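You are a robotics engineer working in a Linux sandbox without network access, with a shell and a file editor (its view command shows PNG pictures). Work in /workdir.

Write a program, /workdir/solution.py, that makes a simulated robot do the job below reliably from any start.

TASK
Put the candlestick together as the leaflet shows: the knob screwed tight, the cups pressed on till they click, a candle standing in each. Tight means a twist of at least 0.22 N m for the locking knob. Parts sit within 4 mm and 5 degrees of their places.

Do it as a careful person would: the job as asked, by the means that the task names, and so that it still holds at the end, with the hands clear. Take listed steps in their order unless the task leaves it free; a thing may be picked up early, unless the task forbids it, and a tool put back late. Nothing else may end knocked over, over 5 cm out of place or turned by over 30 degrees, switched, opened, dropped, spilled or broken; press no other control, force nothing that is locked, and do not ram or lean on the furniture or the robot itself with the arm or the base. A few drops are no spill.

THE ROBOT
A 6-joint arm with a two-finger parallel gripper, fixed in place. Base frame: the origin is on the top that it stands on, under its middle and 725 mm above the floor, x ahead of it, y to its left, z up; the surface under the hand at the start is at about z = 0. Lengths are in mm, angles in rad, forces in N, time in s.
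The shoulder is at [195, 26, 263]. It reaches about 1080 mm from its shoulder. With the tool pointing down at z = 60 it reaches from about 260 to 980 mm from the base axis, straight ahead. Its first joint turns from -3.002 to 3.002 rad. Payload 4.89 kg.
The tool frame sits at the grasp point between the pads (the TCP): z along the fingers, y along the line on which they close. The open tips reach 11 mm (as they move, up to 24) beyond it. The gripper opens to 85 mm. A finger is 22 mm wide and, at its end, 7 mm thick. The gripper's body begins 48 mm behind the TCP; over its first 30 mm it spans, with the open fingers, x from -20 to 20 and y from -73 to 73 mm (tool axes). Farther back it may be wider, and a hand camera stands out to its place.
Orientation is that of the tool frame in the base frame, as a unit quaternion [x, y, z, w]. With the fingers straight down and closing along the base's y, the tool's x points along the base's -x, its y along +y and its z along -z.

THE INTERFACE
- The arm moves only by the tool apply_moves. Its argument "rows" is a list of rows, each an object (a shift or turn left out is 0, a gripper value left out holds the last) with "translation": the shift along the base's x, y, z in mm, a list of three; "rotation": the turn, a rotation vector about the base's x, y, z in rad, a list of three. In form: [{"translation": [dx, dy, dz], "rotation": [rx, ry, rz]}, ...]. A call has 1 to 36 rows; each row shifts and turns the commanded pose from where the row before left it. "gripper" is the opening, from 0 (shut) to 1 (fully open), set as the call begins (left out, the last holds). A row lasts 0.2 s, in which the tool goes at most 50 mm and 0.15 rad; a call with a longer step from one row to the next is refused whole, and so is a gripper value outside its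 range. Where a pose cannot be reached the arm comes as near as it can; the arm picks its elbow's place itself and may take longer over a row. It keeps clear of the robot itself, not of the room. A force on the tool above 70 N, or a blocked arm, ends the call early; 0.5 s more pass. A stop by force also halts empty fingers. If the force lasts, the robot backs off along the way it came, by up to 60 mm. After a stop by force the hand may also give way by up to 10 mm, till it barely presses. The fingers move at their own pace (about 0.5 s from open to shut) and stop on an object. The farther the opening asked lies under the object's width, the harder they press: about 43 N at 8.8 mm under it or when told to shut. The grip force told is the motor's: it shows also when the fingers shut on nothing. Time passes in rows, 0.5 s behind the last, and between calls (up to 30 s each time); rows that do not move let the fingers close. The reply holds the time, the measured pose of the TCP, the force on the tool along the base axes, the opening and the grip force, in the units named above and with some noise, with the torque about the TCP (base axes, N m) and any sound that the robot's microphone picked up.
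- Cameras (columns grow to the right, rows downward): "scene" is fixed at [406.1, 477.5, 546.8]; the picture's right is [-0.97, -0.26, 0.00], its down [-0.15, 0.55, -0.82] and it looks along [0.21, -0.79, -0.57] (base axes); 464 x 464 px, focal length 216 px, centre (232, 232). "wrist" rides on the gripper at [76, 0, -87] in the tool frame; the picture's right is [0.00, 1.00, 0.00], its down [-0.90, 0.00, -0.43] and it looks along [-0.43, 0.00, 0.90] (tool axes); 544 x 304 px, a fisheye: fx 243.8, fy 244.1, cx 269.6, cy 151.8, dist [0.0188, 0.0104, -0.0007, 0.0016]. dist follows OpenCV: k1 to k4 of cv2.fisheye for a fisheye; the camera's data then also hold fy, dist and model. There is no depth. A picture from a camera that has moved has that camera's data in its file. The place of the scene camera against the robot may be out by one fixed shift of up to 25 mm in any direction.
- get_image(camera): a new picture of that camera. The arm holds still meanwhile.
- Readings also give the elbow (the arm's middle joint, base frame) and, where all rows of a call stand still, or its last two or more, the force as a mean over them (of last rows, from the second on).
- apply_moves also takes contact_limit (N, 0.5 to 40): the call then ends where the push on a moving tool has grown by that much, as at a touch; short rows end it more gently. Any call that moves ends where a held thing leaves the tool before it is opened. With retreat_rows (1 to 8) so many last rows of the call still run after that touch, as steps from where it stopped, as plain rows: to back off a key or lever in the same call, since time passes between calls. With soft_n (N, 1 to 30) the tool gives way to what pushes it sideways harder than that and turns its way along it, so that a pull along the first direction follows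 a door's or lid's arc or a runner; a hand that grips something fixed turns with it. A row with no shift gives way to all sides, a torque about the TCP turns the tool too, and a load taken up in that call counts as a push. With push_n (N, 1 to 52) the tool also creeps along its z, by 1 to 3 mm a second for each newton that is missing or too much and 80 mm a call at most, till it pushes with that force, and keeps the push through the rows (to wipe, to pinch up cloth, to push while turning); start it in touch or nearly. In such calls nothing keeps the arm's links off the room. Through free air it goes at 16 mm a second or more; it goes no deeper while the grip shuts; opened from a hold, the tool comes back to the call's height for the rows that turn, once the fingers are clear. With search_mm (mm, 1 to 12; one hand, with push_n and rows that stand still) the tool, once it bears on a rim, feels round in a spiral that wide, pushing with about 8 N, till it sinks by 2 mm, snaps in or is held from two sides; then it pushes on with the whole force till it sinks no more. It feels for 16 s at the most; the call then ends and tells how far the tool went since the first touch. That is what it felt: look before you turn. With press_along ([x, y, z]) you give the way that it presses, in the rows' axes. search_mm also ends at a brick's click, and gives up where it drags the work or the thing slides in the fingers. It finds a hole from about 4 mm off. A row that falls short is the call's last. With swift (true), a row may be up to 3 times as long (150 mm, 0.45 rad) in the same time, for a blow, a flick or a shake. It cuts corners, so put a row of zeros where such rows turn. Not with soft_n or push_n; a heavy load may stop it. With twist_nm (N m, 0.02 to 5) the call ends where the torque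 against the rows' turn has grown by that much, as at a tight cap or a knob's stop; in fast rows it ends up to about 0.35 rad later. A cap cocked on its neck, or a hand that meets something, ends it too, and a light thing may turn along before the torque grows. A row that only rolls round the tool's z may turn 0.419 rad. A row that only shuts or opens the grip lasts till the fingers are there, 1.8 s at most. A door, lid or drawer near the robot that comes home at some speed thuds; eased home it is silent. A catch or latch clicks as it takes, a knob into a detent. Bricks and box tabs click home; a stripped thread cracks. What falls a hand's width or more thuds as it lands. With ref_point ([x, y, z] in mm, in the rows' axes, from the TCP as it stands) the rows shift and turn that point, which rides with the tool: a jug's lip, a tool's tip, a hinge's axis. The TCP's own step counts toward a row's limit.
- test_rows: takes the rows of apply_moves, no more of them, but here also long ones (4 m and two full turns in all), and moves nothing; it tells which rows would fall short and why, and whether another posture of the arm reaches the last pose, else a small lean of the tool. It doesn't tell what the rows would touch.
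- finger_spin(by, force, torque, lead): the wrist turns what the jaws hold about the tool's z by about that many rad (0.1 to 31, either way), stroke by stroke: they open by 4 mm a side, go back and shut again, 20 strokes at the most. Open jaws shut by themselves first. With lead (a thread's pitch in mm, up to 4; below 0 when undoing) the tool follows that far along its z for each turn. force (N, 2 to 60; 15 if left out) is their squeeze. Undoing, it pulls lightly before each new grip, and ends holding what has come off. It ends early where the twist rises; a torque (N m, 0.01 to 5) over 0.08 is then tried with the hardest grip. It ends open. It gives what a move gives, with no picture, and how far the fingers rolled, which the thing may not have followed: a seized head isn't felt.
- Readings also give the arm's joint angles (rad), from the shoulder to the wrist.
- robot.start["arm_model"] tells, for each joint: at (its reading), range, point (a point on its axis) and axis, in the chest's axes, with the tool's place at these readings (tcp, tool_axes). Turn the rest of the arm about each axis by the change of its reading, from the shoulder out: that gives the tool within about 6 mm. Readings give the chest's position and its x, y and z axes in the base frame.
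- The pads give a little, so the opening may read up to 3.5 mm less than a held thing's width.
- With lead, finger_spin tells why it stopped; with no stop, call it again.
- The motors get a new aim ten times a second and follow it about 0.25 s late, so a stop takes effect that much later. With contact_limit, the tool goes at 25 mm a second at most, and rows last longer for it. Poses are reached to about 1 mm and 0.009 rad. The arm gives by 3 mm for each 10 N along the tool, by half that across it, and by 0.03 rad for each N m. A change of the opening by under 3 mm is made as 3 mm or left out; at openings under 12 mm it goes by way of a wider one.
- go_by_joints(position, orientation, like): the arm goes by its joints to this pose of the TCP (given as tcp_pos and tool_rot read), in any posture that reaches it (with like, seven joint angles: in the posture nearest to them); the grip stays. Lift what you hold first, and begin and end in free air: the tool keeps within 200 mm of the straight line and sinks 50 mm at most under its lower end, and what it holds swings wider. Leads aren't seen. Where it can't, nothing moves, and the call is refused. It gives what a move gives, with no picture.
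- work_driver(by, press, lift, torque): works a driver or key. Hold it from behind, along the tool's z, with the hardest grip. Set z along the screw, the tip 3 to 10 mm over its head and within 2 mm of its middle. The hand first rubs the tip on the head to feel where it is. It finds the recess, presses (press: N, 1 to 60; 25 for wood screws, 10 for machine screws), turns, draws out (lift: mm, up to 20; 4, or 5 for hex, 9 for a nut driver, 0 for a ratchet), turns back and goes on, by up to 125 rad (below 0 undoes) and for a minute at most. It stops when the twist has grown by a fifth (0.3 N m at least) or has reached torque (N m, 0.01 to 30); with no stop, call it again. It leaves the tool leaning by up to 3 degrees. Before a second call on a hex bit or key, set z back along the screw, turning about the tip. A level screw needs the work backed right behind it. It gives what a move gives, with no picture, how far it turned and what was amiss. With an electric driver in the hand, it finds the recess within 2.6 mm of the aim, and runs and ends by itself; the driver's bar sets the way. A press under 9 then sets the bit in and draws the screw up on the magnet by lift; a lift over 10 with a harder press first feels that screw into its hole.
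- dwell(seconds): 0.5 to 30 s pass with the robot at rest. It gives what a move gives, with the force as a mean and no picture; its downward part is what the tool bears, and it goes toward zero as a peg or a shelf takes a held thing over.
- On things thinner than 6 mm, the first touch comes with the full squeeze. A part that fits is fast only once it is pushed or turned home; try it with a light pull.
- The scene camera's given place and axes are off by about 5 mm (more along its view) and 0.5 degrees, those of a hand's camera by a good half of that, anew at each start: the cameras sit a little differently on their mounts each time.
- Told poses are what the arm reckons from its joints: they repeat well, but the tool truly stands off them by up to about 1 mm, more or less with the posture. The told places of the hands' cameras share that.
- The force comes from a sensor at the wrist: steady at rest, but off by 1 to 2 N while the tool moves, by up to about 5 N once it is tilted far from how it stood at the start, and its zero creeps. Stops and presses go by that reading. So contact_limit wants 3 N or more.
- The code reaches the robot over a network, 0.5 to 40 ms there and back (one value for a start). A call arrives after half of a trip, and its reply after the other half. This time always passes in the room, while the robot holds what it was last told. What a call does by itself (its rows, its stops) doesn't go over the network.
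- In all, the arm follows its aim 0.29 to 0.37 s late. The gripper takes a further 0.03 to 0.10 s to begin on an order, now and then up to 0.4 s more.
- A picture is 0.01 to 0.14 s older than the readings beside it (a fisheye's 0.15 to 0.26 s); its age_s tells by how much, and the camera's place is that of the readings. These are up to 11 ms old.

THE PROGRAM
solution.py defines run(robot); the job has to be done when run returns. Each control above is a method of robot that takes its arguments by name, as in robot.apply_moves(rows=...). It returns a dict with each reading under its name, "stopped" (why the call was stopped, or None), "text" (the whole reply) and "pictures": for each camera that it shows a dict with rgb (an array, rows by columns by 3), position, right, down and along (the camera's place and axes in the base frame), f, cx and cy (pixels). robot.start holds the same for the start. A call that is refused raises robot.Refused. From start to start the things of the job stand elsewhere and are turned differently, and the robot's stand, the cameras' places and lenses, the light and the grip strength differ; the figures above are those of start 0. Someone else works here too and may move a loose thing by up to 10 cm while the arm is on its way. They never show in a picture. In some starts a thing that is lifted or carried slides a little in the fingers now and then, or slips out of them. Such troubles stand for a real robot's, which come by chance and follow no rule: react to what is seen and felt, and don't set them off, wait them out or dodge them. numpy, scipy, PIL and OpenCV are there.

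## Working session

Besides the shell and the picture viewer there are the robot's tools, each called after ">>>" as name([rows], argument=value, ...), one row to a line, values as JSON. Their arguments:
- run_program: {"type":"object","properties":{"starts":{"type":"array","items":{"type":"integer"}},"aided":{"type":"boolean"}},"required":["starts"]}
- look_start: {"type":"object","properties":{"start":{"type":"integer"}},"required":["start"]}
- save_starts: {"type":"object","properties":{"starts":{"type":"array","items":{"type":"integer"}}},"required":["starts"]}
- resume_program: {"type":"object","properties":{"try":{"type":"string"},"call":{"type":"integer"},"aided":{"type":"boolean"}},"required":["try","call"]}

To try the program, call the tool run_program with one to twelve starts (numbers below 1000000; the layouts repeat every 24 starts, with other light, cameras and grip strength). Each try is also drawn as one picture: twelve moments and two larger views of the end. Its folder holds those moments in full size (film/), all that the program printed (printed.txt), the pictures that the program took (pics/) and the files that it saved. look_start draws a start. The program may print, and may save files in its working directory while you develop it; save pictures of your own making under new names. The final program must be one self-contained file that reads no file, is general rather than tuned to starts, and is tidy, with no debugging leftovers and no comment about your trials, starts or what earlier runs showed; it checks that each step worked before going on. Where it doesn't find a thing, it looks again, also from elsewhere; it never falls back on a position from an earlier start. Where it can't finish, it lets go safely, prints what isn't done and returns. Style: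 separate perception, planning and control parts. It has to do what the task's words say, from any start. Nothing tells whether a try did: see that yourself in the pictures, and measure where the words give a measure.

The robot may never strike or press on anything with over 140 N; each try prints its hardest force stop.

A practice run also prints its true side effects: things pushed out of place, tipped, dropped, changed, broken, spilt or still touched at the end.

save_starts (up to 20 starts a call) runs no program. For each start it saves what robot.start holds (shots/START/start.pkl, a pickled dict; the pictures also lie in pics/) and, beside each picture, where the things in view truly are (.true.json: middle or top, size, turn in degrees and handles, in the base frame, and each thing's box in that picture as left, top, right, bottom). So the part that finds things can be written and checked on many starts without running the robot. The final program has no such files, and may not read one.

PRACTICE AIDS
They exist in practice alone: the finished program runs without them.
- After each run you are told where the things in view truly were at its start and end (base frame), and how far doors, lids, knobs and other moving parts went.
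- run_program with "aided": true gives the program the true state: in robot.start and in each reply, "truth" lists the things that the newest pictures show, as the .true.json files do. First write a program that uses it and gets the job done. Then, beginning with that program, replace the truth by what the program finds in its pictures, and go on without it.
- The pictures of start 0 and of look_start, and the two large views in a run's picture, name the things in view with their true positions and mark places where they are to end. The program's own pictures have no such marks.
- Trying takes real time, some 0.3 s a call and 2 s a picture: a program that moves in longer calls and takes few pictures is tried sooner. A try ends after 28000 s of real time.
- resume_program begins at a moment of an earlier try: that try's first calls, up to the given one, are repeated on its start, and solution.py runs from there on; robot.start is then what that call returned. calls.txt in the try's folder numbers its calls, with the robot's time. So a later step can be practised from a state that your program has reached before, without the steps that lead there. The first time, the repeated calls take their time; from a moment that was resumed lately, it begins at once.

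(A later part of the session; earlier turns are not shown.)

```bash
cd /workdir; cat src/i_*.py src/j_*.py
```

```text
# ======================================================================================
# Control: the hand
# ======================================================================================

STILL = {'translation': [0.0, 0.0, 0.0]}
FULL_OPENING, LOOKING_OPENING = 85.0, 14.0
GIVE = np.array([0.15, 0.15, 0.3])      # mm that the arm gives for each N


class Setback(Exception):
    """A step did not work, and may be tried again."""


class Hindered(Setback):
    """A move through what seemed free air fell short."""


class Lost(Setback):
    """A part has gone from the fingers or from its place, and has to be looked for."""

    def __init__(self, part, how):
        super().__init__(f'the {part.kind.name} {how}')
        self.part = part


def rows_through(poses, step=49.5, angle=0.148):
    """Rows that lead from the first pose through the others in straight lines."""
    rows = []
    for start, goal in zip(poses, poses[1:]):
        shift = goal[:3, 3] - start[:3, 3]
        vector = turn_vector(goal[:3, :3] @ start[:3, :3].T)
        count = int(max(1, np.ceil(norm(shift) / step), np.ceil(norm(vector) / angle)))
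        rows += [{'translation': (shift / count).tolist(), 'rotation': (vector / count).tolist()}] * count
    return rows


class Hand:
    """The robot's hand: moves to absolute poses, grips, feels, listens and takes pictures."""

    def __init__(self, robot, world):
        self.robot, self.world = robot, world
        self.reading = robot.start
        self.optics = Optics()
        self.settled = False
        self.held = None            # the held part, with its pose in the tool's frame
        self.held_width = 0.0
        self.free_force = np.zeros(3)
        self.clicked = False
        self.barred = []            # poses on the way to which the arm met something

    @property
    def pose(self):
        return frame(Rotation.from_quat(self.reading['tool_rot']).as_matrix(), self.reading['tcp_pos'])

    @property
    def width(self):
        return float(self.reading['grip_width'])

    @property
    def load(self):
        """The force on the tool beyond what it felt in free air."""
        return np.array(self.reading['force'], float) - self.free_force

    def balls(self, opening=None):
        widths = {round(self.width), round(self.width if opening is None else opening)}
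        return np.vstack([hand_balls(width) for width in widths] + ([part_balls(*self.held.solid)] if self.held else []))

    def call(self, name, **arguments):
        self.reading = getattr(self.robot, name)(**arguments)
        self.settled = False
        self.clicked |= bool(re.search(r'heard:.*(snap|click)', self.reading['text']))
        if self.held and (self.width < self.held_width - 6 or 'left the tool' in (self.reading['stopped'] or '')):
            part, self.held = Part(self.held.kind, self.pose @ self.held.pose, sure=False), None
            raise Lost(part, 'slipped out of the fingers')
        return self.reading['stopped']

    def run(self, rows, opening=None, **options):
        """Run rows; tells why they were cut short, if so."""
        if opening is not None:
            options['gripper'] = float(np.clip(opening / FULL_OPENING, 0, 1))
        for first in range(0, len(rows), 36):
            if self.call('apply_moves', rows=rows[first:first + 36], **options):
                return self.reading['stopped']
        self.settled = rows[-2:] == [STILL] * 2
        return None

    def move(self, *goals, step=49.5, settle=0, opening=None):
        """Go through free air, by way of the poses."""
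        stopped = self.run(rows_through([self.pose, *goals], step) + [STILL] * settle, opening)
        if stopped and self.held:
            self.run([STILL] * 2)
        if stopped or goals and norm(self.pose[:3, 3] - goals[-1][:3, 3]) > (5 if settle else 15):
            raise Hindered(f'a move fell short ({stopped})')

    def feel(self, *goals, limit, step=5.0):
        """Go gently by way of the poses, or until the push has grown by the limit."""
        return self.run(rows_through([self.pose, *goals], step), contact_limit=limit)

    def relieve(self):
        """Give way to what the tool presses on."""
        for _ in range(3):
            if norm(self.load) > 4:
                self.run([{'translation': (GIVE * self.load).tolist()}, STILL])

    def open_to(self, opening):
        self.held = None
        self.move(settle=2, opening=opening)

    def close_on(self, width):
        """Grip firmly; False if what is between the pads has another width."""
        self.move(settle=3, opening=max(width - 12, 0))
        return abs(self.width - width) < 0.1 * width + 1

    def can_follow(self, poses):
        thinned = poses[:-6:len(poses) // 28 + 1] + poses[-6:]
        return not self.robot.test_rows(rows=rows_through([self.pose, *thinned], 1000, 3)).get('would fall short')

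    def travel(self, ways, opening=None):
        """Go to the first pose of the first way that can be followed to its end; tells which."""
        balls, solids = self.balls(opening), self.world.solids()
        untried = [number for number, way in enumerate(ways) if not any(alike(way[0], pose, 60) for pose in self.barred)]
        for number in untried[:40]:
            first, *rest = ways[number]
            route = plan_route(self.pose, first, balls, solids)
            if route and self.can_follow(route + rest):
                try:
                    self.move(*route, settle=2, opening=opening)
                except Hindered:
                    self.barred.append(first)
                    raise
                self.free_force = np.array(self.reading['force'], float)
                return number
            note('no way', number, route is not None)  #DEV
        raise Setback('there is no free way for the arm')

    def look(self):
        if not self.settled:
            self.move(settle=2)
        return View(self.robot.get_image(camera='wrist')['pictures']['wrist'], self.optics, self.width)


# ======================================================================================
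# Control: looking for things
# ======================================================================================

def facing(point):
    """The camera's heading over a point when the wrist is not rolled."""
    return float(Posture.swing_for(point))


def towards(point, nearest, farthest):
    """The place on the table under a point, brought within these distances of the shoulder."""
    offset = (point - SHOULDER) * [1, 1, 0]
    return SHOULDER * [1, 1, 0] + unit(offset) * np.clip(norm(offset), nearest, farthest)


class Scout:
    """Takes the camera to where things can be seen, and keeps the world up to date."""

    def __init__(self, hand, world):
        self.hand, self.world = hand, world
        self.misses = []        # (kind, place) where a close look showed no such part

    def view(self, target, heading, lean, distance, floor=HEADROOM):
        """A picture of the target from the wished viewpoint or the nearest free one."""
        hand = self.hand
        opening = None if hand.held else LOOKING_OPENING
        poses = plan_viewpoints(self.world, target, heading, lean, distance, hand.balls(opening), floor)
        hand.travel([[pose] for pose in poses], opening)
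        view = hand.look()
        if hand.held:
            view.own_parts.append((hand.held.kind.shape, view.tool @ hand.held.pose))
        return view

    def overview(self, place, heading):
        """A picture of the table round a place, from high up."""
        target = towards(place, 330, 850)
        return self.view(target, heading + np.pi * (abs(wrap(heading - facing(target))) > 2.2), -0.3, 420)

    def views_round(self, target, distance, twist=0.0, floor=HEADROOM):
        """Three pictures of the target, from different sides."""
        sides = [(-1.6, -0.3), (0.0, 0.35), (1.6, 0.0)][::1 if Posture(self.hand.pose).roll > 0 else -1]
        return [self.view(target, facing(target) + side + twist, lean, distance, floor) for side, lean in sides]

    def lookouts(self):
        """Places all round the work, to look at when something is missing."""
        home = bearing((self.hand.pose if self.world.foot is None else self.world.foot)[:3, 3] - SHOULDER)
        return [SHOULDER + radius * level(home + swing)
                for swing in (0, 0.6, -0.6, 1.2, -1.2) for radius in (380, 700) if abs(home + swing) < 2.1]

    def take_off(self):
        """Rise over all that may stand on the table and swing to the front; gives a place on the table there."""
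        pose = self.hand.pose
        swing = float(Posture(pose).swing)
        angle, lift = np.clip(swing, -1.45, -0.3) - swing, max(330 - pose[2, 3], 0)
        self.hand.move(*[shifted(turned(pose, share * angle * UP, SHOULDER), min(3 * share, 1) * lift * UP)
                         for share in np.linspace(0, 1, 7)[1:]], opening=LOOKING_OPENING)
        return towards(self.hand.pose[:3, 3], 400, 430)

    def first_look(self, place, side):
        """A picture from high over a place, for when nothing is known of the table yet."""
        rotation = pointing_down(facing(place) + side, -0.15)
        self.hand.travel([[within_reach(frame(rotation, place + height * UP))] for height in (400, 330, 470)])
        return self.hand.look()

    def place_leaflet(self, views):
        """Find the leaflet, and with it the wall behind it; False if these views do not show it."""
        pose = find_leaflet(Chart(views, STAND))
        note('leaflet', pose is not None and (pose[:2, 3], np.degrees(bearing(pose[:3, 0]))))  #DEV
        if pose is not None:
            self.world.fixtures.update({LEAFLET: pose, WALL: pose})
        return pose is not None

    def survey(self):
        """Find the leaflet and the foot, calibrate the camera on the foot, and find the parts."""
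        hand, world, given = self.hand, self.world, self.hand.robot.start
        scene = View(given['pictures']['scene'], Optics())
        first = [scene, View(given['pictures']['wrist'], hand.optics, given['grip_width'])]
        start = self.take_off()
        views = [self.first_look(start, side) for side in (0.75, -0.75)]
        hand.optics.learn_cast(views, towards(start, 0, 300))
        scene.optics.learn_cast([scene], towards(start, 0, 300))
        if not self.place_leaflet(first + views):
            views += [self.first_look(start, side) for side in (-2.2, 2.2)]
            self.place_leaflet(first + views)
        world.widen_airspace(Chart(first + views, world.surroundings()).bare_table())
        views += self.find_foot(first + views, self.calibrate)
        chart = Chart(views, world.surroundings() + world.candlestick())
        racks = [carry(pose, kind.shape.middle) for kind in (CANDLES, ARMS)
                 for _, pose in chart.spot(kind.shape, height=kind.raised, least=0.1)[:1]]
        heading = bearing(racks[0] - racks[-1]) + np.pi / 2 if racks else facing(start)
        places = racks[:1] + [world.foot[:3, 3]] + racks[1:]
        views += [self.overview(place + 80 * unit((start - place) * [1, 1, 0]), heading) for place in places]
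        self.place_leaflet(first + views)
        self.take_stock(views)

    def calibrate(self, guess):
        views = self.views_round(guess[:3, 3] + 90 * UP, 170)
        self.hand.optics.error = np.eye(4)
        return calibrate_on_foot(views, guess), views

    def find_foot(self, views, measure):
        """Spot the foot in these views or in new ones, and measure it from close by; gives the close views."""
        world, tried = self.world, []
        for place in self.lookouts():
            spots = [pose for _, pose in Chart(views, world.surroundings()).spot(FOOT.plate, least=0.12)
                     if 200 < norm((pose[:3, 3] - SHOULDER)[:2]) < 850 and all(norm(pose[:3, 3] - p) > 15 for p in tried)]
            if spots:
                tried.append(spots[0][:3, 3])
                fit, close = measure(spots[0])
                note('foot', tried[-1], fit.quality, fit.pose[:3, 3], self.hand.optics.error[:3, 3])  #DEV
                if fit.quality > SURE:
                    world.move_foot(fit.pose)
                    return close
                views = views + close
            views = views + [self.overview(place, facing(place) + 0.8)]
        raise Setback('the foot was not found')

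    def find_foot_again(self):
        """Find the foot after it has been moved."""
        world, former = self.world, self.world.foot
        top = max(carry(pose, shape.corners)[:, 2].max() for shape, pose in world.candlestick())

        def measure(guess):
            guess = frame(former[:3, :3], guess[:3, 3])
            views = self.views_round(guess[:3, 3] + 90 * UP, top + 120, floor=top)
            return fit_foot(views, guess, [(kind.shape, guess @ pose) for (kind, _), pose in world.mounted.items()]), views

        centre = former[:3, 3]
        self.find_foot([self.view(centre, facing(centre) + side, -0.3, 450, top) for side in (0.8, -0.8)], measure)

    def take_stock(self, views, fallen=None):
        """Find the loose parts anew; those of one kind may have fallen over."""
        world = self.world
        world.chart = chart = Chart(views, world.surroundings() + world.candlestick())
        world.widen_airspace(chart.bare_table())
        world.loose = []
        for kind in (ARMS, CANDLES, KNOBS, CUPS):
            def ruled_out(place):
                return sum(other is kind and norm((place - missed)[:2]) < 25 for other, missed in self.misses) > 1

            count = len(world.free_seats(kind))
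            parts = spot_parts(chart, kind, count, ruled_out, kind is fallen) if count else []
            world.loose += sorted(parts, key=lambda part: norm(part.middle - world.foot[:3, 3]))
            if parts and kind.holder:
                pose = spot_near(chart, kind.holder, [part.middle for part in parts], 500 if kind is CUPS else 100, 0.3)
                if pose is not None:
                    world.holders[kind.holder] = pose
            if kind is CANDLES:
                chart.cover([part.solid for part in parts if part.sure])
        mug = spot_near(chart, MUG, [world.foot[:3, 3]], 900, 0.2)
        if mug is not None:
            world.fixtures[MUG] = mug

    def search(self, kind, near=None):
        """Look over the table again for parts of a kind, first round a given place."""
        if near is not None and self.search_seats(kind, near, 60):
            return
        world, places = self.world, [] if near is None else [near]
        for place in [part.middle for part in world.loose] + [world.foot[:3, 3]]:
            if all(norm((place - other)[:2]) > 190 for other in places):
                places.append(place)
        views = [self.overview(places[0], facing(places[0]) - 0.9)]
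        views += [self.overview(place, facing(place) + 0.9) for place in places]
        further = self.lookouts()
        while True:
            self.take_stock(views, kind)
            if any([part.sure or self.examine(part) for part in world.loose_parts(kind)]):
                return
            if not further:
                if self.search_seats(kind, world.foot[:3, 3], np.inf):
                    return
                raise Setback(f'no loose {kind.name} was found')
            views += [self.overview(place, facing(place) + side) for place, side in zip(further, (0.7, -0.7))]
            further = further[2:]

    def search_seats(self, kind, near, reach):
        """Look whether a part has come to rest on a free seat near a place."""
        for index in self.world.free_seats(kind):
            part = Part(kind, self.world.seat(kind, index), sure=False)
            if norm((part.middle - near)[:2]) < reach:
                self.world.loose.insert(0, part)
                if self.examine(part):
                    return True
        return False

    def examine(self, part):
        """Look at a loose part from three sides to learn how it lies; False, and forget it, if it is not there."""
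        world, kind = self.world, part.kind
        views = self.views_round(part.middle, 230, twist=0.8 * (len(self.misses) % 2))
        for shape, pose in world.holders.items():
            if shape.distance(carry(inverse(pose), part.middle[None]))[0] < 60:
                fit = best_fit(shape, [pose], views, [6, 6, 0.1, 0, 0, 0.06], [other.solid for other in world.loose])
                note('holder', fit.quality, fit.pose[:3, 3] - pose[:3, 3])  #DEV
                world.holders[shape] = fit.pose if fit.quality > 0.3 else pose
        fit = fit_anyhow(kind, part.pose, views, world.solids(part))
        note('examined', kind.name, fit.quality, carry(fit.pose, kind.shape.middle), np.degrees(tilt_of(fit.pose)))  #DEV
        twin = any(overlap((kind.shape, fit.pose), solid) > 0.5 for solid in world.solids(part) if solid[0] is kind.shape)
        if fit.quality < SURE or twin:
            self.misses.append((kind, part.middle))
            world.forget(part)
            return False
        standing = tilt_of(fit.pose) < deg(4) and kind.shape.underside(fit.pose) < 20
        pose = straightened(fit.pose, carry(fit.pose, kind.shape.middle)) if standing else fit.pose
        part.pose, part.sure = levelled(kind.shape, shifted(pose, max(-kind.shape.underside(pose), 0) * UP)), True
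        world.forget(*[other for other in world.loose if not other.sure and overlap(other.solid, part.solid) > 0.05])
        if part not in world.loose:
            world.loose.insert(0, part)
        return True

    def confirm(self, kind, index, views):
        """Check that a mounted part sits at its seat; if not, it counts as loose again."""
        world = self.world
        seat = world.placed(kind, index)[1]
        fit = fit_in_place(kind.shape, seat, views, world.candlestick((kind, index)))
        note('confirm', kind.name, index, fit.quality, (inverse(seat) @ fit.pose)[:3, 3], np.degrees(tilt_of(fit.pose)))  #DEV
        if fit.quality > SURE and sits_at(kind.shape, fit.pose, seat):
            return True
        self.find_foot_again()
        seat = world.placed(kind, index)[1]
        part, was = Part(kind, seat, sure=False), world.mounted.pop((kind, index))
        world.loose.insert(0, part)
        if self.examine(part) and sits_at(kind.shape, part.pose, seat):
            world.forget(part)
            world.mounted[kind, index] = was
        return (kind, index) in world.mounted
```

```bash
cd /workdir; cat src/k_*.py
```

```text
# ======================================================================================
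# Control: the job
# ======================================================================================

THREAD_PITCH = 1.25
TIGHT = 0.3             # N m, with some to spare over the 0.22 asked
PATIENCE = 36           # steps for each kind of part; one that fails counts twice


class Job:
    """Mounts the parts one by one, in the leaflet's order."""

    def __init__(self, robot):
        self.world = World()
        self.hand = Hand(robot, self.world)
        self.scout = Scout(self.hand, self.world)
        self.failed_grips = []
        self.entangled = False      # True after a setback, until the hand has come clear
        self.missing = None         # a part that has to be looked for

    def run(self):
        self.persist(self.scout.survey, 'the table could not be surveyed')
        for kind in KINDS:
            self.mount_all(kind)
        self.persist(self.inspect, 'the candlestick could not be checked')
        self.mount_all(CANDLES)

    def attempt(self, step, *arguments):
        """Take a step, after coming clear of the last setback; False if it meets with a new one."""
        try:
            if self.entangled:
                self.entangled = False
                self.come_clear()
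            step(*arguments)
        except (Setback, self.hand.robot.Refused) as setback:
            print(f'Setback: {setback}.')
            note('SETBACK', setback)  #DEV
            self.entangled = True
            if isinstance(setback, Lost):
                self.missing = setback.part
        return not self.entangled

    def persist(self, step, failure):
        if not any(self.attempt(step) for _ in range(3)):
            raise Setback(failure)

    def come_clear(self):
        hand = self.hand
        hand.relieve()
        if not hand.held:
            hand.open_to(min(hand.width + 12, 55))
        if hand.pose[2, 3] < 200:
            hand.feel(backed(hand.pose, 0, 25 * bool(hand.held)), limit=15)
            hand.feel(backed(hand.pose, 50), limit=15)

    def mount_all(self, kind):
        patience = PATIENCE
        while self.world.free_seats(kind):
            if patience <= 0:
                raise Setback(f'too much went wrong with the {kind.name}s')
            patience -= 1 if self.attempt(self.advance, kind) else 2

    def advance(self, kind):
        """Do the next thing for this kind: search, or fetch a part and mount it or put it down better."""
        hand, loose = self.hand, self.world.loose_parts(kind)
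        if self.missing:
            part, self.missing = self.missing, None
            self.scout.search(part.kind, part.middle)
        elif not hand.held and not loose:
            self.scout.search(kind)
        elif not hand.held:
            self.fetch(loose[0])
        if hand.held and not self.mount():
            self.put_down()

    def fetch(self, part):
        """Take a loose part in hand; if it is hemmed in, take a neighbour instead or shove it clear."""
        hand, world = self.hand, self.world
        if self.pick(part):
            return
        near = world.neighbours(part, 150)
        shoves = [] if near and plan_picks(world, part, hand.pose, near) else plan_shoves(world, part, hand.pose)
        note('hemmed in', len(near), len(shoves))  #DEV
        if shoves:
            self.shove(part, shoves)
        elif not any(self.pick(other) for other in near):
            world.forget(part)
            world.loose.append(part)
            part.sure = False
            raise Setback(f'there is no way to grip the {part.kind.name}')

    def shove(self, part, ways):
        hand = self.hand
        above, behind, through, _ = ways[hand.travel(ways, opening=0)]
        part.sure = False
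        if not hand.feel(behind, limit=6):
            hand.feel(through, limit=7)
            shift = (hand.pose[:3, 3] - behind[:3, 3]) * [1, 1, 0]
            part.pose = shifted(part.pose, unit(shift) * max(norm(shift) - RUN_UP, 0))
            note('shoved', shift)  #DEV
            hand.move(shifted(hand.pose, -4 * unit(shift)))
        hand.feel(backed(hand.pose, STANDOFF), limit=15)

    def pick(self, part):
        """Take a loose part in hand; False if there is no way to grip it."""
        hand, world, kind = self.hand, self.world, part.kind
        examined = False
        for _ in range(5):
            if not part.sure:
                examined = True
                if not self.scout.examine(part):
                    raise Lost(part, 'is not where it was')
            picks = [pick for pick in plan_picks(world, part, hand.pose)
                     if sum(alike(pick.tool, tool, 8) for tool in self.failed_grips) < 2]
            if not picks and examined:
                return False
            if not picks:
                part.sure = False
                continue
            pick = picks[hand.travel([pick.way for pick in picks], picks[0].grip.width + SPARE)]
            fit = fit_resting(kind, part.pose, [hand.look()], world.solids(part))
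            moved = carry(fit.pose, kind.shape.middle) - part.middle
            note('pick', kind.name, pick.grip.family, round(pick.cost), fit.quality, moved, part.middle)  #DEV
            if fit.quality < SURE and not (examined and fit.quality > 0.3):
                part.sure = False
                continue
            if fit.quality >= SURE:
                part.pose = fit.pose if kind.shape.period or tilt_of(part.pose) > 0.3 else shifted(part.pose, moved)
            if norm(moved) < 6 or fit.quality < SURE:
                self.grip(part, pick)
                return True
        raise Setback(f'the {kind.name} could not be seen well')

    def grip(self, part, pick):
        hand, tool = self.hand, part.pose @ pick.grip.pose
        self.failed_grips.append(tool)
        part.sure = False
        if abs(hand.width - pick.grip.width - SPARE) > 3:
            hand.open_to(pick.grip.width + SPARE)
        hand.feel(backed(tool, STANDOFF - 15), tool, limit=7)
        note('at grip', hand.pose[:3, 3] - tool[:3, 3])  #DEV
        if norm(hand.pose[:3, 3] - tool[:3, 3]) > 3.5:
            raise Setback(f'the fingers met something on their way to the {part.kind.name}')
        if not hand.close_on(pick.grip.width):
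            raise Setback(f'the grip on the {part.kind.name} is {hand.width:.0f} mm wide')
        self.failed_grips.pop()
        self.world.forget(part)
        held = inverse(pick.grip.pose)
        held[:3, 3] += (tool[:3, 3] - hand.pose[:3, 3]) @ tool[:3, :3] * [1, 0, 1]
        hand.held, hand.held_width = Part(part.kind, held), hand.width
        hand.move(backed(hand.pose, 0, pick.lift), backed(hand.pose, 40, pick.lift), step=16)

    def measure_held(self, view):
        held = self.hand.held
        fit = fit_held(held, view, [])
        note('held', held.kind.name, fit.quality, carry(fit.pose, held.kind.shape.middle) - held.middle, np.degrees(turn_vector(fit.pose[:3, :3] @ held.pose[:3, :3].T)))  #DEV
        if fit.quality > LIKELY:
            held.pose = fit.pose
        view.own_parts.append((held.kind.shape, view.tool @ held.pose))

    def measure_carrier(self, kind, index, view):
        """Measure what a part is to be mounted on; False if the whole candlestick may have moved."""
        world, place = self.world, (kind.carrier, index if kind.carrier else 0)
        shape, pose = world.placed(*place)
        fit = fit_in_place(shape, pose, [view], world.candlestick(place))
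        note('carrier', index, fit.quality, (inverse(pose) @ fit.pose)[:3, 3], np.degrees(turn_vector(pose[:3, :3].T @ fit.pose[:3, :3])))  #DEV
        if fit.quality < LIKELY:
            return False
        if kind.carrier is None:
            world.foot = fit.pose
            return fit.quality > SURE
        former = world.seat(kind, index)
        world.mounted[place] = inverse(world.foot) @ fit.pose
        return fit.quality > SURE and alike(former, world.seat(kind, index), 4)

    def mount(self):
        """Mount the held part; False if that cannot be done in this grip."""
        hand, world, kind = self.hand, self.world, self.hand.held.kind
        foot_checked, tries = False, 0
        for _ in range(7):
            placings = plan_mounts(world, kind, hand.held.pose, hand.held_width, hand.pose)
            if not placings or tries == 3:
                break
            placing = placings[hand.travel([placing.way for placing in placings])]
            view, planned = hand.look(), hand.held.pose
            self.measure_held(view)
            if not self.measure_carrier(kind, placing.index, view) and not foot_checked:
                foot_checked = True
                self.scout.find_foot_again()
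                continue
            tool = aligned(placing.tool, hand.held.pose, world.seat(kind, placing.index), not kind.shape.period)
            if norm(tool[:3, 3] - placing.tool[:3, 3]) > 5 or angle_between(planned[:3, 2], hand.held.pose[:3, 2]) > deg(4):
                continue
            seat = world.seat(kind, placing.index)
            if self.insert(kind, tool, bearing(tool[:3, 0]) + deg(60) * tries) and self.fasten(kind, seat):
                self.release(kind, placing.index, seat)
                return True
            tries += 1
            hand.relieve()
            hand.move(backed(hand.pose, 0, tool[2, 3] + kind.hover - hand.pose[2, 3]), step=16)
        return False

    def insert(self, kind, tool, heading):
        """Lower the held part onto its seat; if it meets the rim, try both ways along a heading. True if it is in."""
        hand = self.hand

        def height():
            return hand.pose[2, 3] - tool[2, 3]

        hand.clicked = False
        for aim in (shifted(tool, aside * level(heading)) for aside in (0, 2.2, -2.2)):
            hand.move(backed(aim, 0, kind.entry + 5), step=16, settle=1)
            touched = hand.feel(backed(aim, 0, -8), limit=5, step=4)
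            note('insert', kind.name, height(), hand.pose[:2, 3] - tool[:2, 3], hand.load)  #DEV
            before = np.inf
            while kind.slack - 1.5 < height() < before - 1.5:
                before = height()
                hand.feel(backed(hand.pose, 0, -8 - before), limit=max(15 - hand.load[2], 5), step=2)
                note('pushed', height(), hand.pose[:2, 3] - tool[:2, 3], hand.load)  #DEV
                hand.relieve()
            if height() < kind.slack:
                return bool(touched) and height() > -7 and norm(hand.pose[:2, 3] - tool[:2, 3]) < 5
            hand.move(backed(hand.pose, 0, kind.entry + 5 - height()))
        return False

    def fasten(self, kind, seat):
        """Make the inserted part fast; False if it is still loose in the fingers."""
        return self.screw(seat) if kind is KNOBS else self.press() if kind is CUPS else True

    def release(self, kind, index, seat):
        """Let go of a mounted part; one that only its weight holds is then looked at."""
        hand, world = self.hand, self.world
        world.mounted[kind, index] = inverse(world.foot) @ seat
        hand.open_to(hand.held_width + SPARE)
        hand.move(backed(hand.pose, STANDOFF), step=25, settle=2)
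        if kind in (ARMS, CANDLES) and not self.scout.confirm(kind, index, [hand.look()]):
            raise Setback(f'the {kind.name} does not sit right')

    def press(self):
        """Press the cup down, harder each time, until it clicks; if it does not, try it with a light pull."""
        hand = self.hand
        for force in (25, 31, 37):
            hand.feel(backed(hand.pose, 0, -GIVE[2] * force - 6), limit=force, step=1.5)
            hand.relieve()
            if hand.clicked:
                return True
        holds = hand.feel(backed(hand.pose, 0, 7), limit=6, step=1.5)
        hand.relieve()
        return bool(holds)

    def screw(self, seat):
        """Screw the knob on and tighten it; if it binds above its seat, take it off again."""
        hand, knob, width = self.hand, self.hand.held, self.hand.held_width
        self.run_down()
        for _ in range(8):
            stopped = hand.call('finger_spin', by=12, force=20, torque=TIGHT, lead=THREAD_PITCH)
            height = (hand.pose @ knob.pose)[2, 3] - seat[2, 3]
            note('knob', height)  #DEV
            if stopped and 'torque asked' in stopped:
                if abs(height) < 4.5:
                    return True
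                break
        for _ in range(3):
            if abs(hand.width - width) > 3:
                hand.call('finger_spin', by=-31, force=30, torque=2 * TIGHT, lead=-THREAD_PITCH)
        if abs(hand.width - width) > 3:
            self.world.loose.insert(0, Part(KNOBS, seat, sure=False))
            raise Setback('the knob did not go tight')
        hand.held = knob
        return False

    def run_down(self):
        """Turn the inserted knob in long strokes until it resists; ends with open fingers round it."""
        hand, lead = self.hand, THREAD_PITCH / (2 * np.pi)
        centre, height = (hand.pose @ hand.held.pose)[:3, 3], hand.pose[2, 3] - 2.4 * lead
        poses = [shifted(turned(hand.pose, -angle * UP, centre), -(lead * angle + min(angle, 1.0)) * UP)
                 for angle in np.arange(0, 2.5, 0.14)]
        resisted = hand.run(rows_through(poses), twist_nm=0.12)
        for stroke in range(10):
            hand.open_to(hand.held_width + 12)
            if resisted:
                return
            tool = frame(pointing_down(facing(centre) + 2.65), (*centre[:2], height - 5.3 * lead * stroke))
            back = Posture(hand.pose).roll + 2.65
            hand.run(rows_through([turned(hand.pose, share * back * UP) for share in (0, 0.5, 1)], angle=0.41))
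            hand.move(tool)
            resisted = not hand.close_on(hand.held_width) or hand.run(
                [{'translation': [0, 0, -0.41 * lead], 'rotation': [0, 0, -0.41]}] * 13, twist_nm=0.1)
        hand.open_to(hand.held_width + 12)

    def put_down(self):
        """Set the held part on the table, upright if possible, to grip it anew."""
        hand, world, kind = self.hand, self.world, self.hand.held.kind
        places = free_places(world)
        for attempt in range(3):
            planned = hand.held.pose
            placings = plan_put_downs(world, kind, planned, hand.held_width, hand.pose, places, np.inf)
            if not placings:
                raise Setback(f'there is no place to put the {kind.name} down')
            placing = placings[hand.travel([placing.way for placing in placings])]
            self.measure_held(hand.look())
            if angle_between(planned[:3, 2], hand.held.pose[:3, 2]) < deg(5):
                break
        target = placing.tool @ planned
        tool = aligned(placing.tool, hand.held.pose, target, not kind.shape.period)
        hand.move(backed(tool, 0, 14), step=20, settle=1)
        hand.feel(backed(tool, 0, -12), limit=4, step=2)
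        note('put down', kind.name, np.degrees(tilt_of(target)), hand.pose[:3, 3] - tool[:3, 3])  #DEV
        hand.open_to(hand.held_width + SPARE)
        world.loose.insert(0, Part(kind, levelled(kind.shape, target), sure=tilt_of(target) < 0.1))
        hand.move(backed(hand.pose, STANDOFF), step=20)

    def inspect(self):
        """Look at the finished candlestick; a candle that does not stand in its cup counts as loose again."""
        world = self.world
        views = self.scout.views_round(world.foot[:3, 3] + 130 * UP, 330, floor=225)
        for index in range(len(CANDLES.seats)):
            if (CANDLES, index) in world.mounted:
                self.scout.confirm(CANDLES, index, views)

    def withdraw(self):
        """Set down anything that is still held, and take the hand up and clear."""
        hand = self.hand
        if hand.held:
            self.put_down()
        hand.travel([[within_reach(shifted(hand.pose, max(height - hand.pose[2, 3], 0) * UP))] for height in (330, 260)])

    def finish(self):
        self.persist(self.withdraw, 'the hand could not be taken clear')

    def left_to_do(self):
        return [f'{len(self.world.free_seats(kind))} {kind.name}(s)' for kind in KINDS if self.world.free_seats(kind)]


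def run(robot):
    robot = spy(robot)  #DEV
    job = Job(robot)
    for step in (job.run, job.finish):
        try:
            step()
        except Exception as error:      # whatever it is, the hand should still let go and come clear
            print(f'Stopped: {error}.')
            import traceback; traceback.print_exc()  #DEV
    left = job.left_to_do()
    print(f'Not mounted: {", ".join(left)}.' if left else 'The candlestick is put together.')
```

```bash
cd /workdir; cat src/g_*.py src/h_*.py
```

```text
# ======================================================================================
# Planning: the arm's reach and its ways through the air
# ======================================================================================

SHOULDER = np.array([60.0, 0.0, 263.0])
UPPER_ARM, FOREARM, WRIST_LINK, TOOL_LENGTH = 425.0, 392.0, 100.0, 242.0
WRIST_SIDE, WRIST_WIDTH = 134.0, 127.0      # tool and forearm lie in two planes beside the first axis
ROLL_LIMIT = 3.0
REARING_LIMIT = 190.0       # how far the elbow may lean back: a wall may stand close behind the robot
SWING_LIMIT = -1.86         # beyond this the forearm meets the robot's mast
TOOL_DOWN = np.diag([-1.0, 1.0, -1.0])


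class Posture:
    """How the arm stands for each of the given tool poses."""

    def __init__(self, poses):
        axis = poses[..., :3, 2]
        self.wrist = poses[..., :3, 3] - TOOL_LENGTH * axis
        self.swing = self.swing_for(self.wrist)
        ahead = np.stack([np.cos(self.swing), np.sin(self.swing), 0 * self.swing], axis=-1)
        left = np.cross(UP, ahead)
        link = unit(np.cross(axis, left))
        self.pitch = np.arctan2(-link[..., 2], (link * ahead).sum(-1))
        self.bank = np.arcsin(np.clip((axis * left).sum(-1), -1, 1))
        self.roll = np.arctan2((poses[..., :3, 1] * link).sum(-1), -(poses[..., :3, 0] * link).sum(-1))
        middle = self.wrist - WRIST_LINK * link
        self.housings = np.stack([self.wrist, middle, middle - WRIST_WIDTH * left], axis=-2)
        forward, rise = ((middle - SHOULDER) * ahead).sum(-1), middle[..., 2] - SHOULDER[2]
        self.span = np.hypot(forward, rise)
        cosine = (UPPER_ARM ** 2 + self.span ** 2 - FOREARM ** 2) / (2 * UPPER_ARM * self.span)
        self.rearing = -UPPER_ARM * np.cos(np.arctan2(rise, forward) + np.arccos(np.clip(cosine, -1, 1)))
        self.radius = np.linalg.norm((self.wrist - SHOULDER)[..., :2], axis=-1)
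        self.reachable = ((self.span < UPPER_ARM + FOREARM - 6) & (self.span > 135) & (self.radius > WRIST_SIDE + 40)
                          & (np.abs(self.roll) < ROLL_LIMIT) & (np.abs(self.bank) < 1.15)
                          & (self.rearing < REARING_LIMIT) & (self.swing > SWING_LIMIT))
        self.easy = self.reachable & (self.rearing < REARING_LIMIT - 70) & (self.swing > SWING_LIMIT + 0.04)

    @staticmethod
    def swing_for(wrist):
        offset = wrist - SHOULDER
        radius = np.maximum(np.hypot(offset[..., 0], offset[..., 1]), WRIST_SIDE)
        return np.arctan2(offset[..., 1], offset[..., 0]) - np.arcsin(WRIST_SIDE / radius)


def glide(start, goal, step=48.0):
    """Tool poses, a row apart, on a line that bends round the robot and turns the wrist evenly."""
    ends = Posture(np.array([start, goal]))
    share = np.linspace(0, 1, 200)[:, None]
    wrist = (1 - share) * ends.wrist[0] + share * ends.wrist[1]
    outward = (wrist - SHOULDER) * [1, 1, 0]
    lack = np.minimum((1 - share) * ends.radius[0] + share * ends.radius[1], 430) - np.linalg.norm(outward, axis=1, keepdims=True)
    wrist += unit(outward) * np.maximum(lack, 0)
    angles = np.c_[ends.pitch, ends.bank, -ends.roll]
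    rotations = (Rotation.from_rotvec(Posture.swing_for(wrist)[:, None] * UP)
                 * Rotation.from_euler('YXZ', (1 - share) * angles[0] + share * angles[1]))
    axes = rotations.as_matrix() @ TOOL_DOWN
    places = wrist + TOOL_LENGTH * axes[:, :, 2]
    effort = np.r_[0, np.cumsum(np.maximum(np.linalg.norm(np.diff(places, axis=0), axis=1) / step,
                                           (rotations[1:] * rotations[:-1].inv()).magnitude() / 0.14))]
    marks = np.linspace(0, effort[-1], int(effort[-1] * 1.06) + 2)[1:-1]
    return [frame(axes[k], places[k]) for k in np.searchsorted(effort, marks)] + [goal]


# ======================================================================================
# Planning: room for the hand, routes, viewpoints, grips and placings
# ======================================================================================

SPARE = 18.0          # how much wider than a part the fingers open
STANDOFF = 70.0       # how far behind a grip the hand stops to look
SHOVE = 60.0          # how far a part that cannot be gripped is shoved ...
RUN_UP = 16.0         # ... and from how far behind it the fingers start
HEADROOM = 105.0      # nothing that stands loose on the table is higher


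@lru_cache(maxsize=None)
def hand_balls(width):
    """Balls (x, y, z, radius) in the tool's frame that fill the hand; the far ones are oversize."""
    half, tip = width / 2, tip_reach(width)
    finger = [(x * PAD_HALF, half + y, tip, 0.0) for x in (-1, 1) for y in (0, 7)]
    for back in (4, 10, 17, 24, 31):
        radius = 3.3 + 0.1 * back
        finger += [(x * (PAD_HALF - radius), half + radius, tip - back, radius) for x in (-1, 0, 1)]
    finger += [(0, half + 14, tip - 52, 19), (0, 0.6 * half + 32, tip - 75, 23), (0, 50, -80, 26), (0, 18, -68, 24)]
    body = [(0, 0, -112, 48), (0, 0, -155, 48), (0, 0, -200, 52), (76, 0, -90, 28), (60, 0, -118, 32), (-50, 0, -100, 33)]
    return np.vstack([finger, np.array(finger) * [1, -1, 1, 1], body])


def part_balls(shape, pose):
    points = carry(pose, shape.filling(7))
    return np.c_[points, np.full(len(points), 3.5)]


def clearance(poses, balls, solids, floor=0.0):
    """For each tool pose: the least gap, up to 40, from the balls and the wrist to the solids and a floor."""
    poses = np.asarray(poses).reshape(-1, 4, 4)
    centres = np.einsum('nij,bj->nbi', poses[:, :3, :3], balls[:, :3]) + poses[:, None, :3, 3]
    centres = np.concatenate([centres, Posture(poses).housings], axis=1)
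    radii = np.broadcast_to(np.r_[balls[:, 3], [68.0] * 3], centres.shape[:2])
    gaps = np.minimum(centres[..., 2] - radii - floor, 40.0)
    for shape, pose in solids:
        near = np.linalg.norm(centres - carry(pose, shape.middle), axis=-1) < shape.reach + radii + 40
        gaps[near] = np.minimum(gaps[near], shape.distance(carry(inverse(pose), centres[near])) - radii[near])
    return gaps.min(axis=1)


def backed(poses, back, lift=0.0):
    """Tool poses drawn back along their own axis and lifted."""
    poses = np.array(poses)
    poses[..., :3, 3] += lift * UP - back * poses[..., :3, 2]
    return poses


def working_room(poses, width, lift, solids):
    """For each pose: the least gap as the open hand comes or goes along its axis, and as the shut one rises."""
    stations = ([(width + SPARE, back, 0) for back in np.linspace(0, STANDOFF, 6)]
                + [(width, 0, share * lift) for share in (0, 0.5, 1)])
    gaps = np.full(len(poses), np.inf)
    for opening, back, rise in stations:
        free = gaps > 0
        gaps[free] = np.minimum(gaps[free], clearance(backed(poses[free], back, rise), hand_balls(round(opening)), solids))
    return gaps


def line(*corners, step=12.0):
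    """Closely spaced poses on the straight lines through the given ones."""
    poses = [corners[0]]
    for start, goal in zip(corners, corners[1:]):
        shift, vector = goal[:3, 3] - start[:3, 3], turn_vector(goal[:3, :3] @ start[:3, :3].T)
        count = int(max(norm(shift), 150 * norm(vector)) / step) + 1
        poses += [shifted(turned(start, vector * k / count), shift * k / count) for k in range(1, count + 1)]
    return poses


def within_reach(pose):
    """The pose, moved towards the middle of the arm's range as far as need be."""
    outward = unit((pose[:3, 3] - SHOULDER) * [1, 1, 0])
    inward = outward * np.sign(500 - norm((pose[:3, 3] - SHOULDER)[:2]))
    steps = sorted(product(range(0, 400, 10), range(0, 300, 20)), key=norm)
    options = np.array([shifted(pose, radial * inward + sideways * np.cross(UP, outward)) for radial, sideways in steps])
    return options[Posture(options).easy.argmax()]


def climb(pose, lift):
    """Poses that rise from this one by so much, straight up for as long as the arm can."""
    if lift <= 0:
        return [pose]
    straight = np.array([shifted(pose, rise * UP) for rise in np.r_[np.arange(0, lift, 10), lift]])
    reachable = Posture(straight).reachable
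    if reachable.all():
        return [pose, straight[-1]]
    return [pose, straight[max(reachable.argmin() - 1, 0)], within_reach(straight[-1])]


def plan_route(start, goal, balls, solids):
    """Tool poses that lead to the goal: up, across above everything, and down; None if there is no way."""
    def room(poses, floor=0.0):
        return clearance(poses, balls, solids, floor).min()

    def way_up(pose, height):
        back = -pose[:3, 2]
        for dodge in [0 * back, 50 * back, 110 * back] + [30 * level(k * np.pi / 3) for k in range(6)]:
            drawn = shifted(pose, dodge)
            lowest = (carry(drawn, balls[:, :3])[:, 2] - balls[:, 3]).min()
            poses = [pose] * int(dodge.any()) + climb(drawn, height - lowest)
            if (not dodge.any() or Posture(drawn).reachable) and room(line(*poses)) > least:
                return poses
        return None

    at_ends = room([start, goal]) - 0.5
    least = min(2.0, at_ends)
    direct = line(start, goal)
    if len(direct) < 7 and room(direct) > least:
        return [goal]
    options = []
    for height in (135, 170, 210, 250, 300, 360):
        up, down = way_up(start, height), way_up(goal, height)
        across = up and down and glide(up[-1], down[-1])
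        if across and Posture(np.array(across)).reachable[2:].all():
            options.append((room(up[-1:] + across, HEADROOM), up[1:] + across + down[-2::-1] * (len(down) > 1)))
            if options[-1][0] > 25:
                break
    gap, route = max(options, key=lambda option: option[0], default=(-np.inf, None))
    return route if gap > min(8.0, at_ends) else None


def viewpoint(target, heading, lean, distance):
    """The tool pose that has the target in the middle of the picture."""
    camera = frame(pointing_down(heading, lean)) @ CAMERA_MOUNT
    return frame(pointing_down(heading, lean), target - distance * camera[:3, 2] - camera[:3, 3])


def overhang(world, poses):
    """How far the hand or the wrist comes over the edge of the known table, where a wall may stand."""
    points = np.concatenate([Posture(poses).housings, (poses @ CAMERA_MOUNT)[..., None, :3, 3]], axis=-2)
    return np.maximum(world.airspace.distance(points[..., 0], points[..., 1]).max(-1) + 50, 0)


def plan_viewpoints(world, target, heading, lean, distance, balls, floor):
    """Free viewpoints with a clear sight of the target, those nearest to the wished one first."""
    solids = world.solids()
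    changes = sorted(product(np.arange(-3, 3.1, 0.4) + 0.2, (0, -0.25, 0.25, -0.5, 0.5), (0, 40, 90, 160)),
                     key=lambda change: abs(change[0]) + 2.5 * abs(change[1]) + change[2] / 100)
    poses = np.array([viewpoint(target, heading + a, lean + b, distance + c) for a, b, c in changes])
    poses = poses[Posture(poses).easy]
    poses = poses[(clearance(poses, balls, solids) > 26) & (clearance(poses, balls, [], floor) > 10)]
    blocking = [(shape, pose) for shape, pose in solids if shape.distance(carry(inverse(pose), target[None]))[0] > 12]
    eyes = (poses @ CAMERA_MOUNT)[:, None, :3, 3]
    rays = eyes + np.linspace(0, 0.92, 30)[:, None] * (target - eyes)
    blocked = np.any([shape.distance(carry(inverse(pose), rays)).min(axis=1) < 2 for shape, pose in blocking], axis=0)
    return list(poses[np.argsort(overhang(world, poses) + 15 * blocked, kind='stable')])


def strain(world, poses, here):
    """A cost for nearing the arm's limits or the table's edge, and for rolling the wrist far from where it is."""
    posture = Posture(poses)
    return (2 * np.abs(posture.roll - Posture(here).roll) + 12 * ramp(np.abs(posture.roll), 2.6, ROLL_LIMIT)
            + 12 * ramp(posture.span, 770, 811) + 12 * ramp(posture.radius, 260, 175)
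            + 12 * ramp(posture.rearing, 40, REARING_LIMIT) + 12 * ramp(posture.swing, SWING_LIMIT + 0.1, SWING_LIMIT)
            + 0.15 * overhang(world, poses))


def crowding(gaps):
    return np.where(gaps < 0.8, np.inf, 25 * ramp(gaps, 2.2, 0.8) + 10 * ramp(gaps, 12, 0))


@dataclass
class Placing:
    cost: float
    tool: np.ndarray      # the tool as it lets go
    hover: float          # from how far above it comes down
    index: int = None     # the seat, or None on the table

    @property
    def way(self):
        return [backed(self.tool, 0, self.hover), self.tool, backed(self.tool, STANDOFF)]


def rank_placings(world, targets, extra, held, width, hover, here, indices):
    """Placings that bring the held part to the target poses, best first."""
    poses = np.array(targets) @ inverse(held)
    usable = np.flatnonzero(Posture(poses).reachable & Posture(backed(poses, 0, hover)).reachable
                            & Posture(backed(poses, STANDOFF)).reachable & (poses[:, 2, 2] < -0.3))
    poses = poses[usable]
    gaps = working_room(poses, width, hover, world.solids())
    costs = np.asarray(extra)[usable] + crowding(gaps) + strain(world, poses, here)
    return [Placing(costs[k], poses[k], hover, indices[usable[k]]) for k in np.argsort(costs) if np.isfinite(costs[k])]


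def plan_mounts(world, kind, held, width, here, taken=None):
    """Ways to bring a part, held at this pose in the tool's frame, to a free seat."""
    if kind is not world.due() or angle_between(held[:3, 2], -UP) > kind.most_lean:
        return []
    spins = [0.0] if kind.shape.period else np.arange(0, 6.28, deg(15))
    indices, targets = zip(*[(index, world.seat(kind, index) @ upright(0, 0, 0, spin))
                             for index in world.free_seats(kind) for spin in spins])
    tools = np.array(targets) @ inverse(held)
    extra = np.zeros(len(targets))
    for part in world.loose:      # a seat over a part that is still to be fetched is better filled late
        if part.kind is kind and part is not taken and not kind.shape.period:
            extra += 40 * ramp(np.linalg.norm((np.array(targets)[:, :3, 3] - part.middle)[:, :2], axis=1), 130, 50)
    if kind is CUPS:      # the camera should see the arm from its side
        askew = [wrap(bearing(-tool[:3, 0]) - bearing(world.seat(kind, k)[:3, 0])) for k, tool in zip(indices, tools)]
        extra += 14 * np.abs(np.abs(askew) - deg(60))
    if kind is KNOBS:     # the wrist should have room for a first turn
        extra += 30 * ramp(Posture(tools).roll, -0.5, 0.5)
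    return rank_placings(world, targets, extra, held, width, kind.hover, here, indices)


def free_places(world, count=6):
    """Places among the things on the table where it is bare and in easy reach."""
    chart = world.chart
    bare = cv2.blur(chart.layer('table', 0), (15, 15))[::6, ::6]
    places = np.stack([chart.X[::6, ::6], chart.Y[::6, ::6], np.full(bare.shape, 8.0)], axis=-1)[bare > 0.3]
    tools = np.array([frame(pointing_down(yaw), place + 60 * UP) for place, yaw in zip(places, Posture.swing_for(places))])
    posture = Posture(tools.reshape(-1, 4, 4))
    handy = posture.easy & (posture.swing > SWING_LIMIT + 0.15) & (clearance(tools, hand_balls(50), world.surroundings()) > 15)
    gaps = np.min([shape.distance(carry(inverse(pose), places)) for shape, pose in world.solids()], axis=0)
    from_foot, from_shoulder = (np.linalg.norm((places - point)[:, :2], axis=1) for point in (world.foot[:3, 3], SHOULDER))
    merits = (np.minimum(gaps, 130) + 100 * bare[bare > 0.3] - 2 * np.maximum(220 - from_foot, 0)
              - np.maximum(world.airspace.distance(places[:, 0], places[:, 1]) + 200, 0)
              - 0.5 * np.maximum(from_foot - 300, 0) - 0.5 * np.maximum(np.abs(from_shoulder - 540) - 100, 0))
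    chosen = []
    for k in np.argsort(-merits):
        if len(chosen) < count and handy[k] and gaps[k] > 60 and all(norm(places[k] - other) > 70 for other in chosen):
            chosen.append(places[k])
    return chosen


def plan_put_downs(world, kind, held, width, here, places, former_tilt):
    """Ways to put a held part on the table: standing, lying with its top to the robot, or just as it hangs."""
    jaws, targets, extra = bearing(held[1, :3]), [], []
    for (rank, place), tilt, yaw in product(enumerate(places), (0.0, *kind.rests), np.arange(0, 6.28, deg(30))):
        lying = 50 + 20 * abs(tilt) + 150 * (abs(tilt) > former_tilt - deg(20)) if tilt else 0.0
        for spin in (-jaws, np.pi - jaws) if tilt and not kind.shape.period else (0.0,):
            targets.append(resting(kind.shape, place, yaw, tilt, spin=spin))
            extra.append(3 * rank + lying + 10 * targets[-1][:2, 2] @ unit((place - SHOULDER)[:2]))
    for place, yaw in product(places, np.arange(0, 6.28, deg(60))):
        hanging = frame(pointing_down(yaw), place) @ held
        targets.append(shifted(hanging, -kind.shape.underside(hanging) * UP))
        extra.append(400.0)
    return rank_placings(world, targets, extra, held, width, 50.0, here, [None] * len(targets)) if targets else []


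@dataclass
class Pick:
    cost: float
    grip: Grip
    tool: np.ndarray      # the tool as it grips
    lift: float           # how far the part has to rise before it is free

    @property
    def way(self):
        return [backed(self.tool, STANDOFF), self.tool, backed(self.tool, 0, self.lift), backed(self.tool, 40, self.lift)]


def plan_picks(world, part, here, ignored=()):
    """Ways to grip a loose part from which it can be mounted, or else put down better; best first."""
    kind, solids = part.kind, world.solids(part, *ignored)
    underside = kind.shape.underside(part.pose)
    lift = max(32.0, kind.entry + 6) if underside > 45 else 32.0 if underside > 3 else 8.0
    picks = []
    for width in {grip.width for grip in kind.grips}:
        choice = [grip for grip in kind.grips if grip.width == width]
        poses = part.pose @ np.array([grip.pose for grip in choice])
        usable = np.flatnonzero((poses[:, 2, 2] < -0.45) & (np.abs(poses[:, 2, 1]) < 0.5) & Posture(poses).reachable
                                & Posture(backed(poses, STANDOFF)).reachable & Posture(backed(poses, 40, lift)).reachable)
        poses = poses[usable]
        gaps = np.minimum(working_room(poses, width, lift, solids),
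                          clearance(backed(poses, 40, lift), hand_balls(round(width)), solids))
        costs = crowding(gaps) + strain(world, poses, here) + 40 * np.abs(poses[:, 2, 1])
        picks += [Pick(cost + choice[k].cost, choice[k], pose, lift)
                  for k, pose, cost in zip(usable, poses, costs) if np.isfinite(cost)]
    places, onward, best = None, {}, np.inf
    for pick in sorted(picks, key=lambda pick: pick.cost):
        grip = pick.grip
        if grip.family not in onward and pick.cost < best + 30:
            held = inverse(grip.pose)
            placings, detour = plan_mounts(world, kind, held, grip.width, pick.tool, part), 0.0
            if not placings:
                places = places or free_places(world)
                placings = plan_put_downs(world, kind, held, grip.width, pick.tool, places, tilt_of(part.pose))
                detour = 60.0
            onward[grip.family] = detour + placings[0].cost if placings else np.inf
        pick.cost += onward.get(grip.family, np.inf)
        best = min(best, pick.cost)
    return sorted((pick for pick in picks if np.isfinite(pick.cost)), key=lambda pick: pick.cost)


def plan_shoves(world, part, here):
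    """Ways (above, behind, through, up) for the shut fingers to shove a part out into the open; best first."""
    solids, balls, places = world.solids(part), hand_balls(0), free_places(world)
    body, ways, costs = carry(part.pose, part.kind.shape.filling(4)), [], []
    hands = np.array([frame(pointing_down(deg(heading), lean))
                      for heading, lean in product(range(0, 360, 30), (0, 0.3, -0.3, 0.6, -0.6, 0.9, -0.9))])
    hands = backed(hands, tip_reach(0))
    lowest = np.array([(carry(pose, balls[:, :3])[:, 2] - balls[:, 3]).min() for pose in hands])
    hands[:, 2, 3] += part.kind.shape.underside(part.pose) + 4 - lowest
    for ahead in map(level, deg(np.arange(0, 360, 20))):
        gaps = [min(shape.distance(carry(inverse(pose), body + distance * ahead)).min() for shape, pose in solids)
                for distance in np.linspace(0, SHOVE, 6)]
        if min(gaps) < min(gaps[0], 0) - 1.5 or not places:
            continue
        in_line = np.abs((body - part.middle) @ np.cross(UP, ahead)) < 14
        rear = ((body[in_line] - part.middle) @ ahead).min()
        behind, through = hands.copy(), hands.copy()
        behind[:, :2, 3] += (part.middle + (rear - 10 - RUN_UP) * ahead)[:2]
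        through[:, :2, 3] += (part.middle + (rear - 10 + SHOVE) * ahead)[:2]
        options = np.stack([backed(behind, STANDOFF), behind, through, backed(through, STANDOFF)], axis=1)
        options = options[Posture(options).reachable.all(axis=1)]
        room = np.full(len(options), np.inf)
        for leg, share in product(range(3), np.linspace(0, 1, 5)):
            poses = (1 - share) * options[room > 0, leg] + share * options[room > 0, leg + 1]
            room[room > 0] = np.minimum(room[room > 0], clearance(poses, balls, solids + [part.solid] * (leg == 0)))
        if room.max(initial=0) < 1:
            continue
        moved = Part(part.kind, shifted(part.pose, SHOVE * ahead))
        before, after = (min(norm(p.middle - place) for place in places) for p in (part, moved))
        gain = before - after + 150 * bool(plan_picks(world, moved, here, [part]))
        if gain > 0:
            ways += list(options)
            costs += list(crowding(room) + strain(world, options[:, 1], here) + 20 * options[:, 1, 2, 2] - 0.6 * gain)
    return [list(ways[k]) for k in np.argsort(costs) if np.isfinite(costs[k])]


def aligned(tool, held, target, round_part):
    """The tool pose nearest to this one that puts the held part at the target."""
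    if not round_part:
        return target @ inverse(held)
    part = tool @ held
    part = turned(part, unit(np.cross(part[:3, 2], target[:3, 2])) * angle_between(part[:3, 2], target[:3, 2]))
    return frame(part[:3, :3], target[:3, 3]) @ inverse(held)
```

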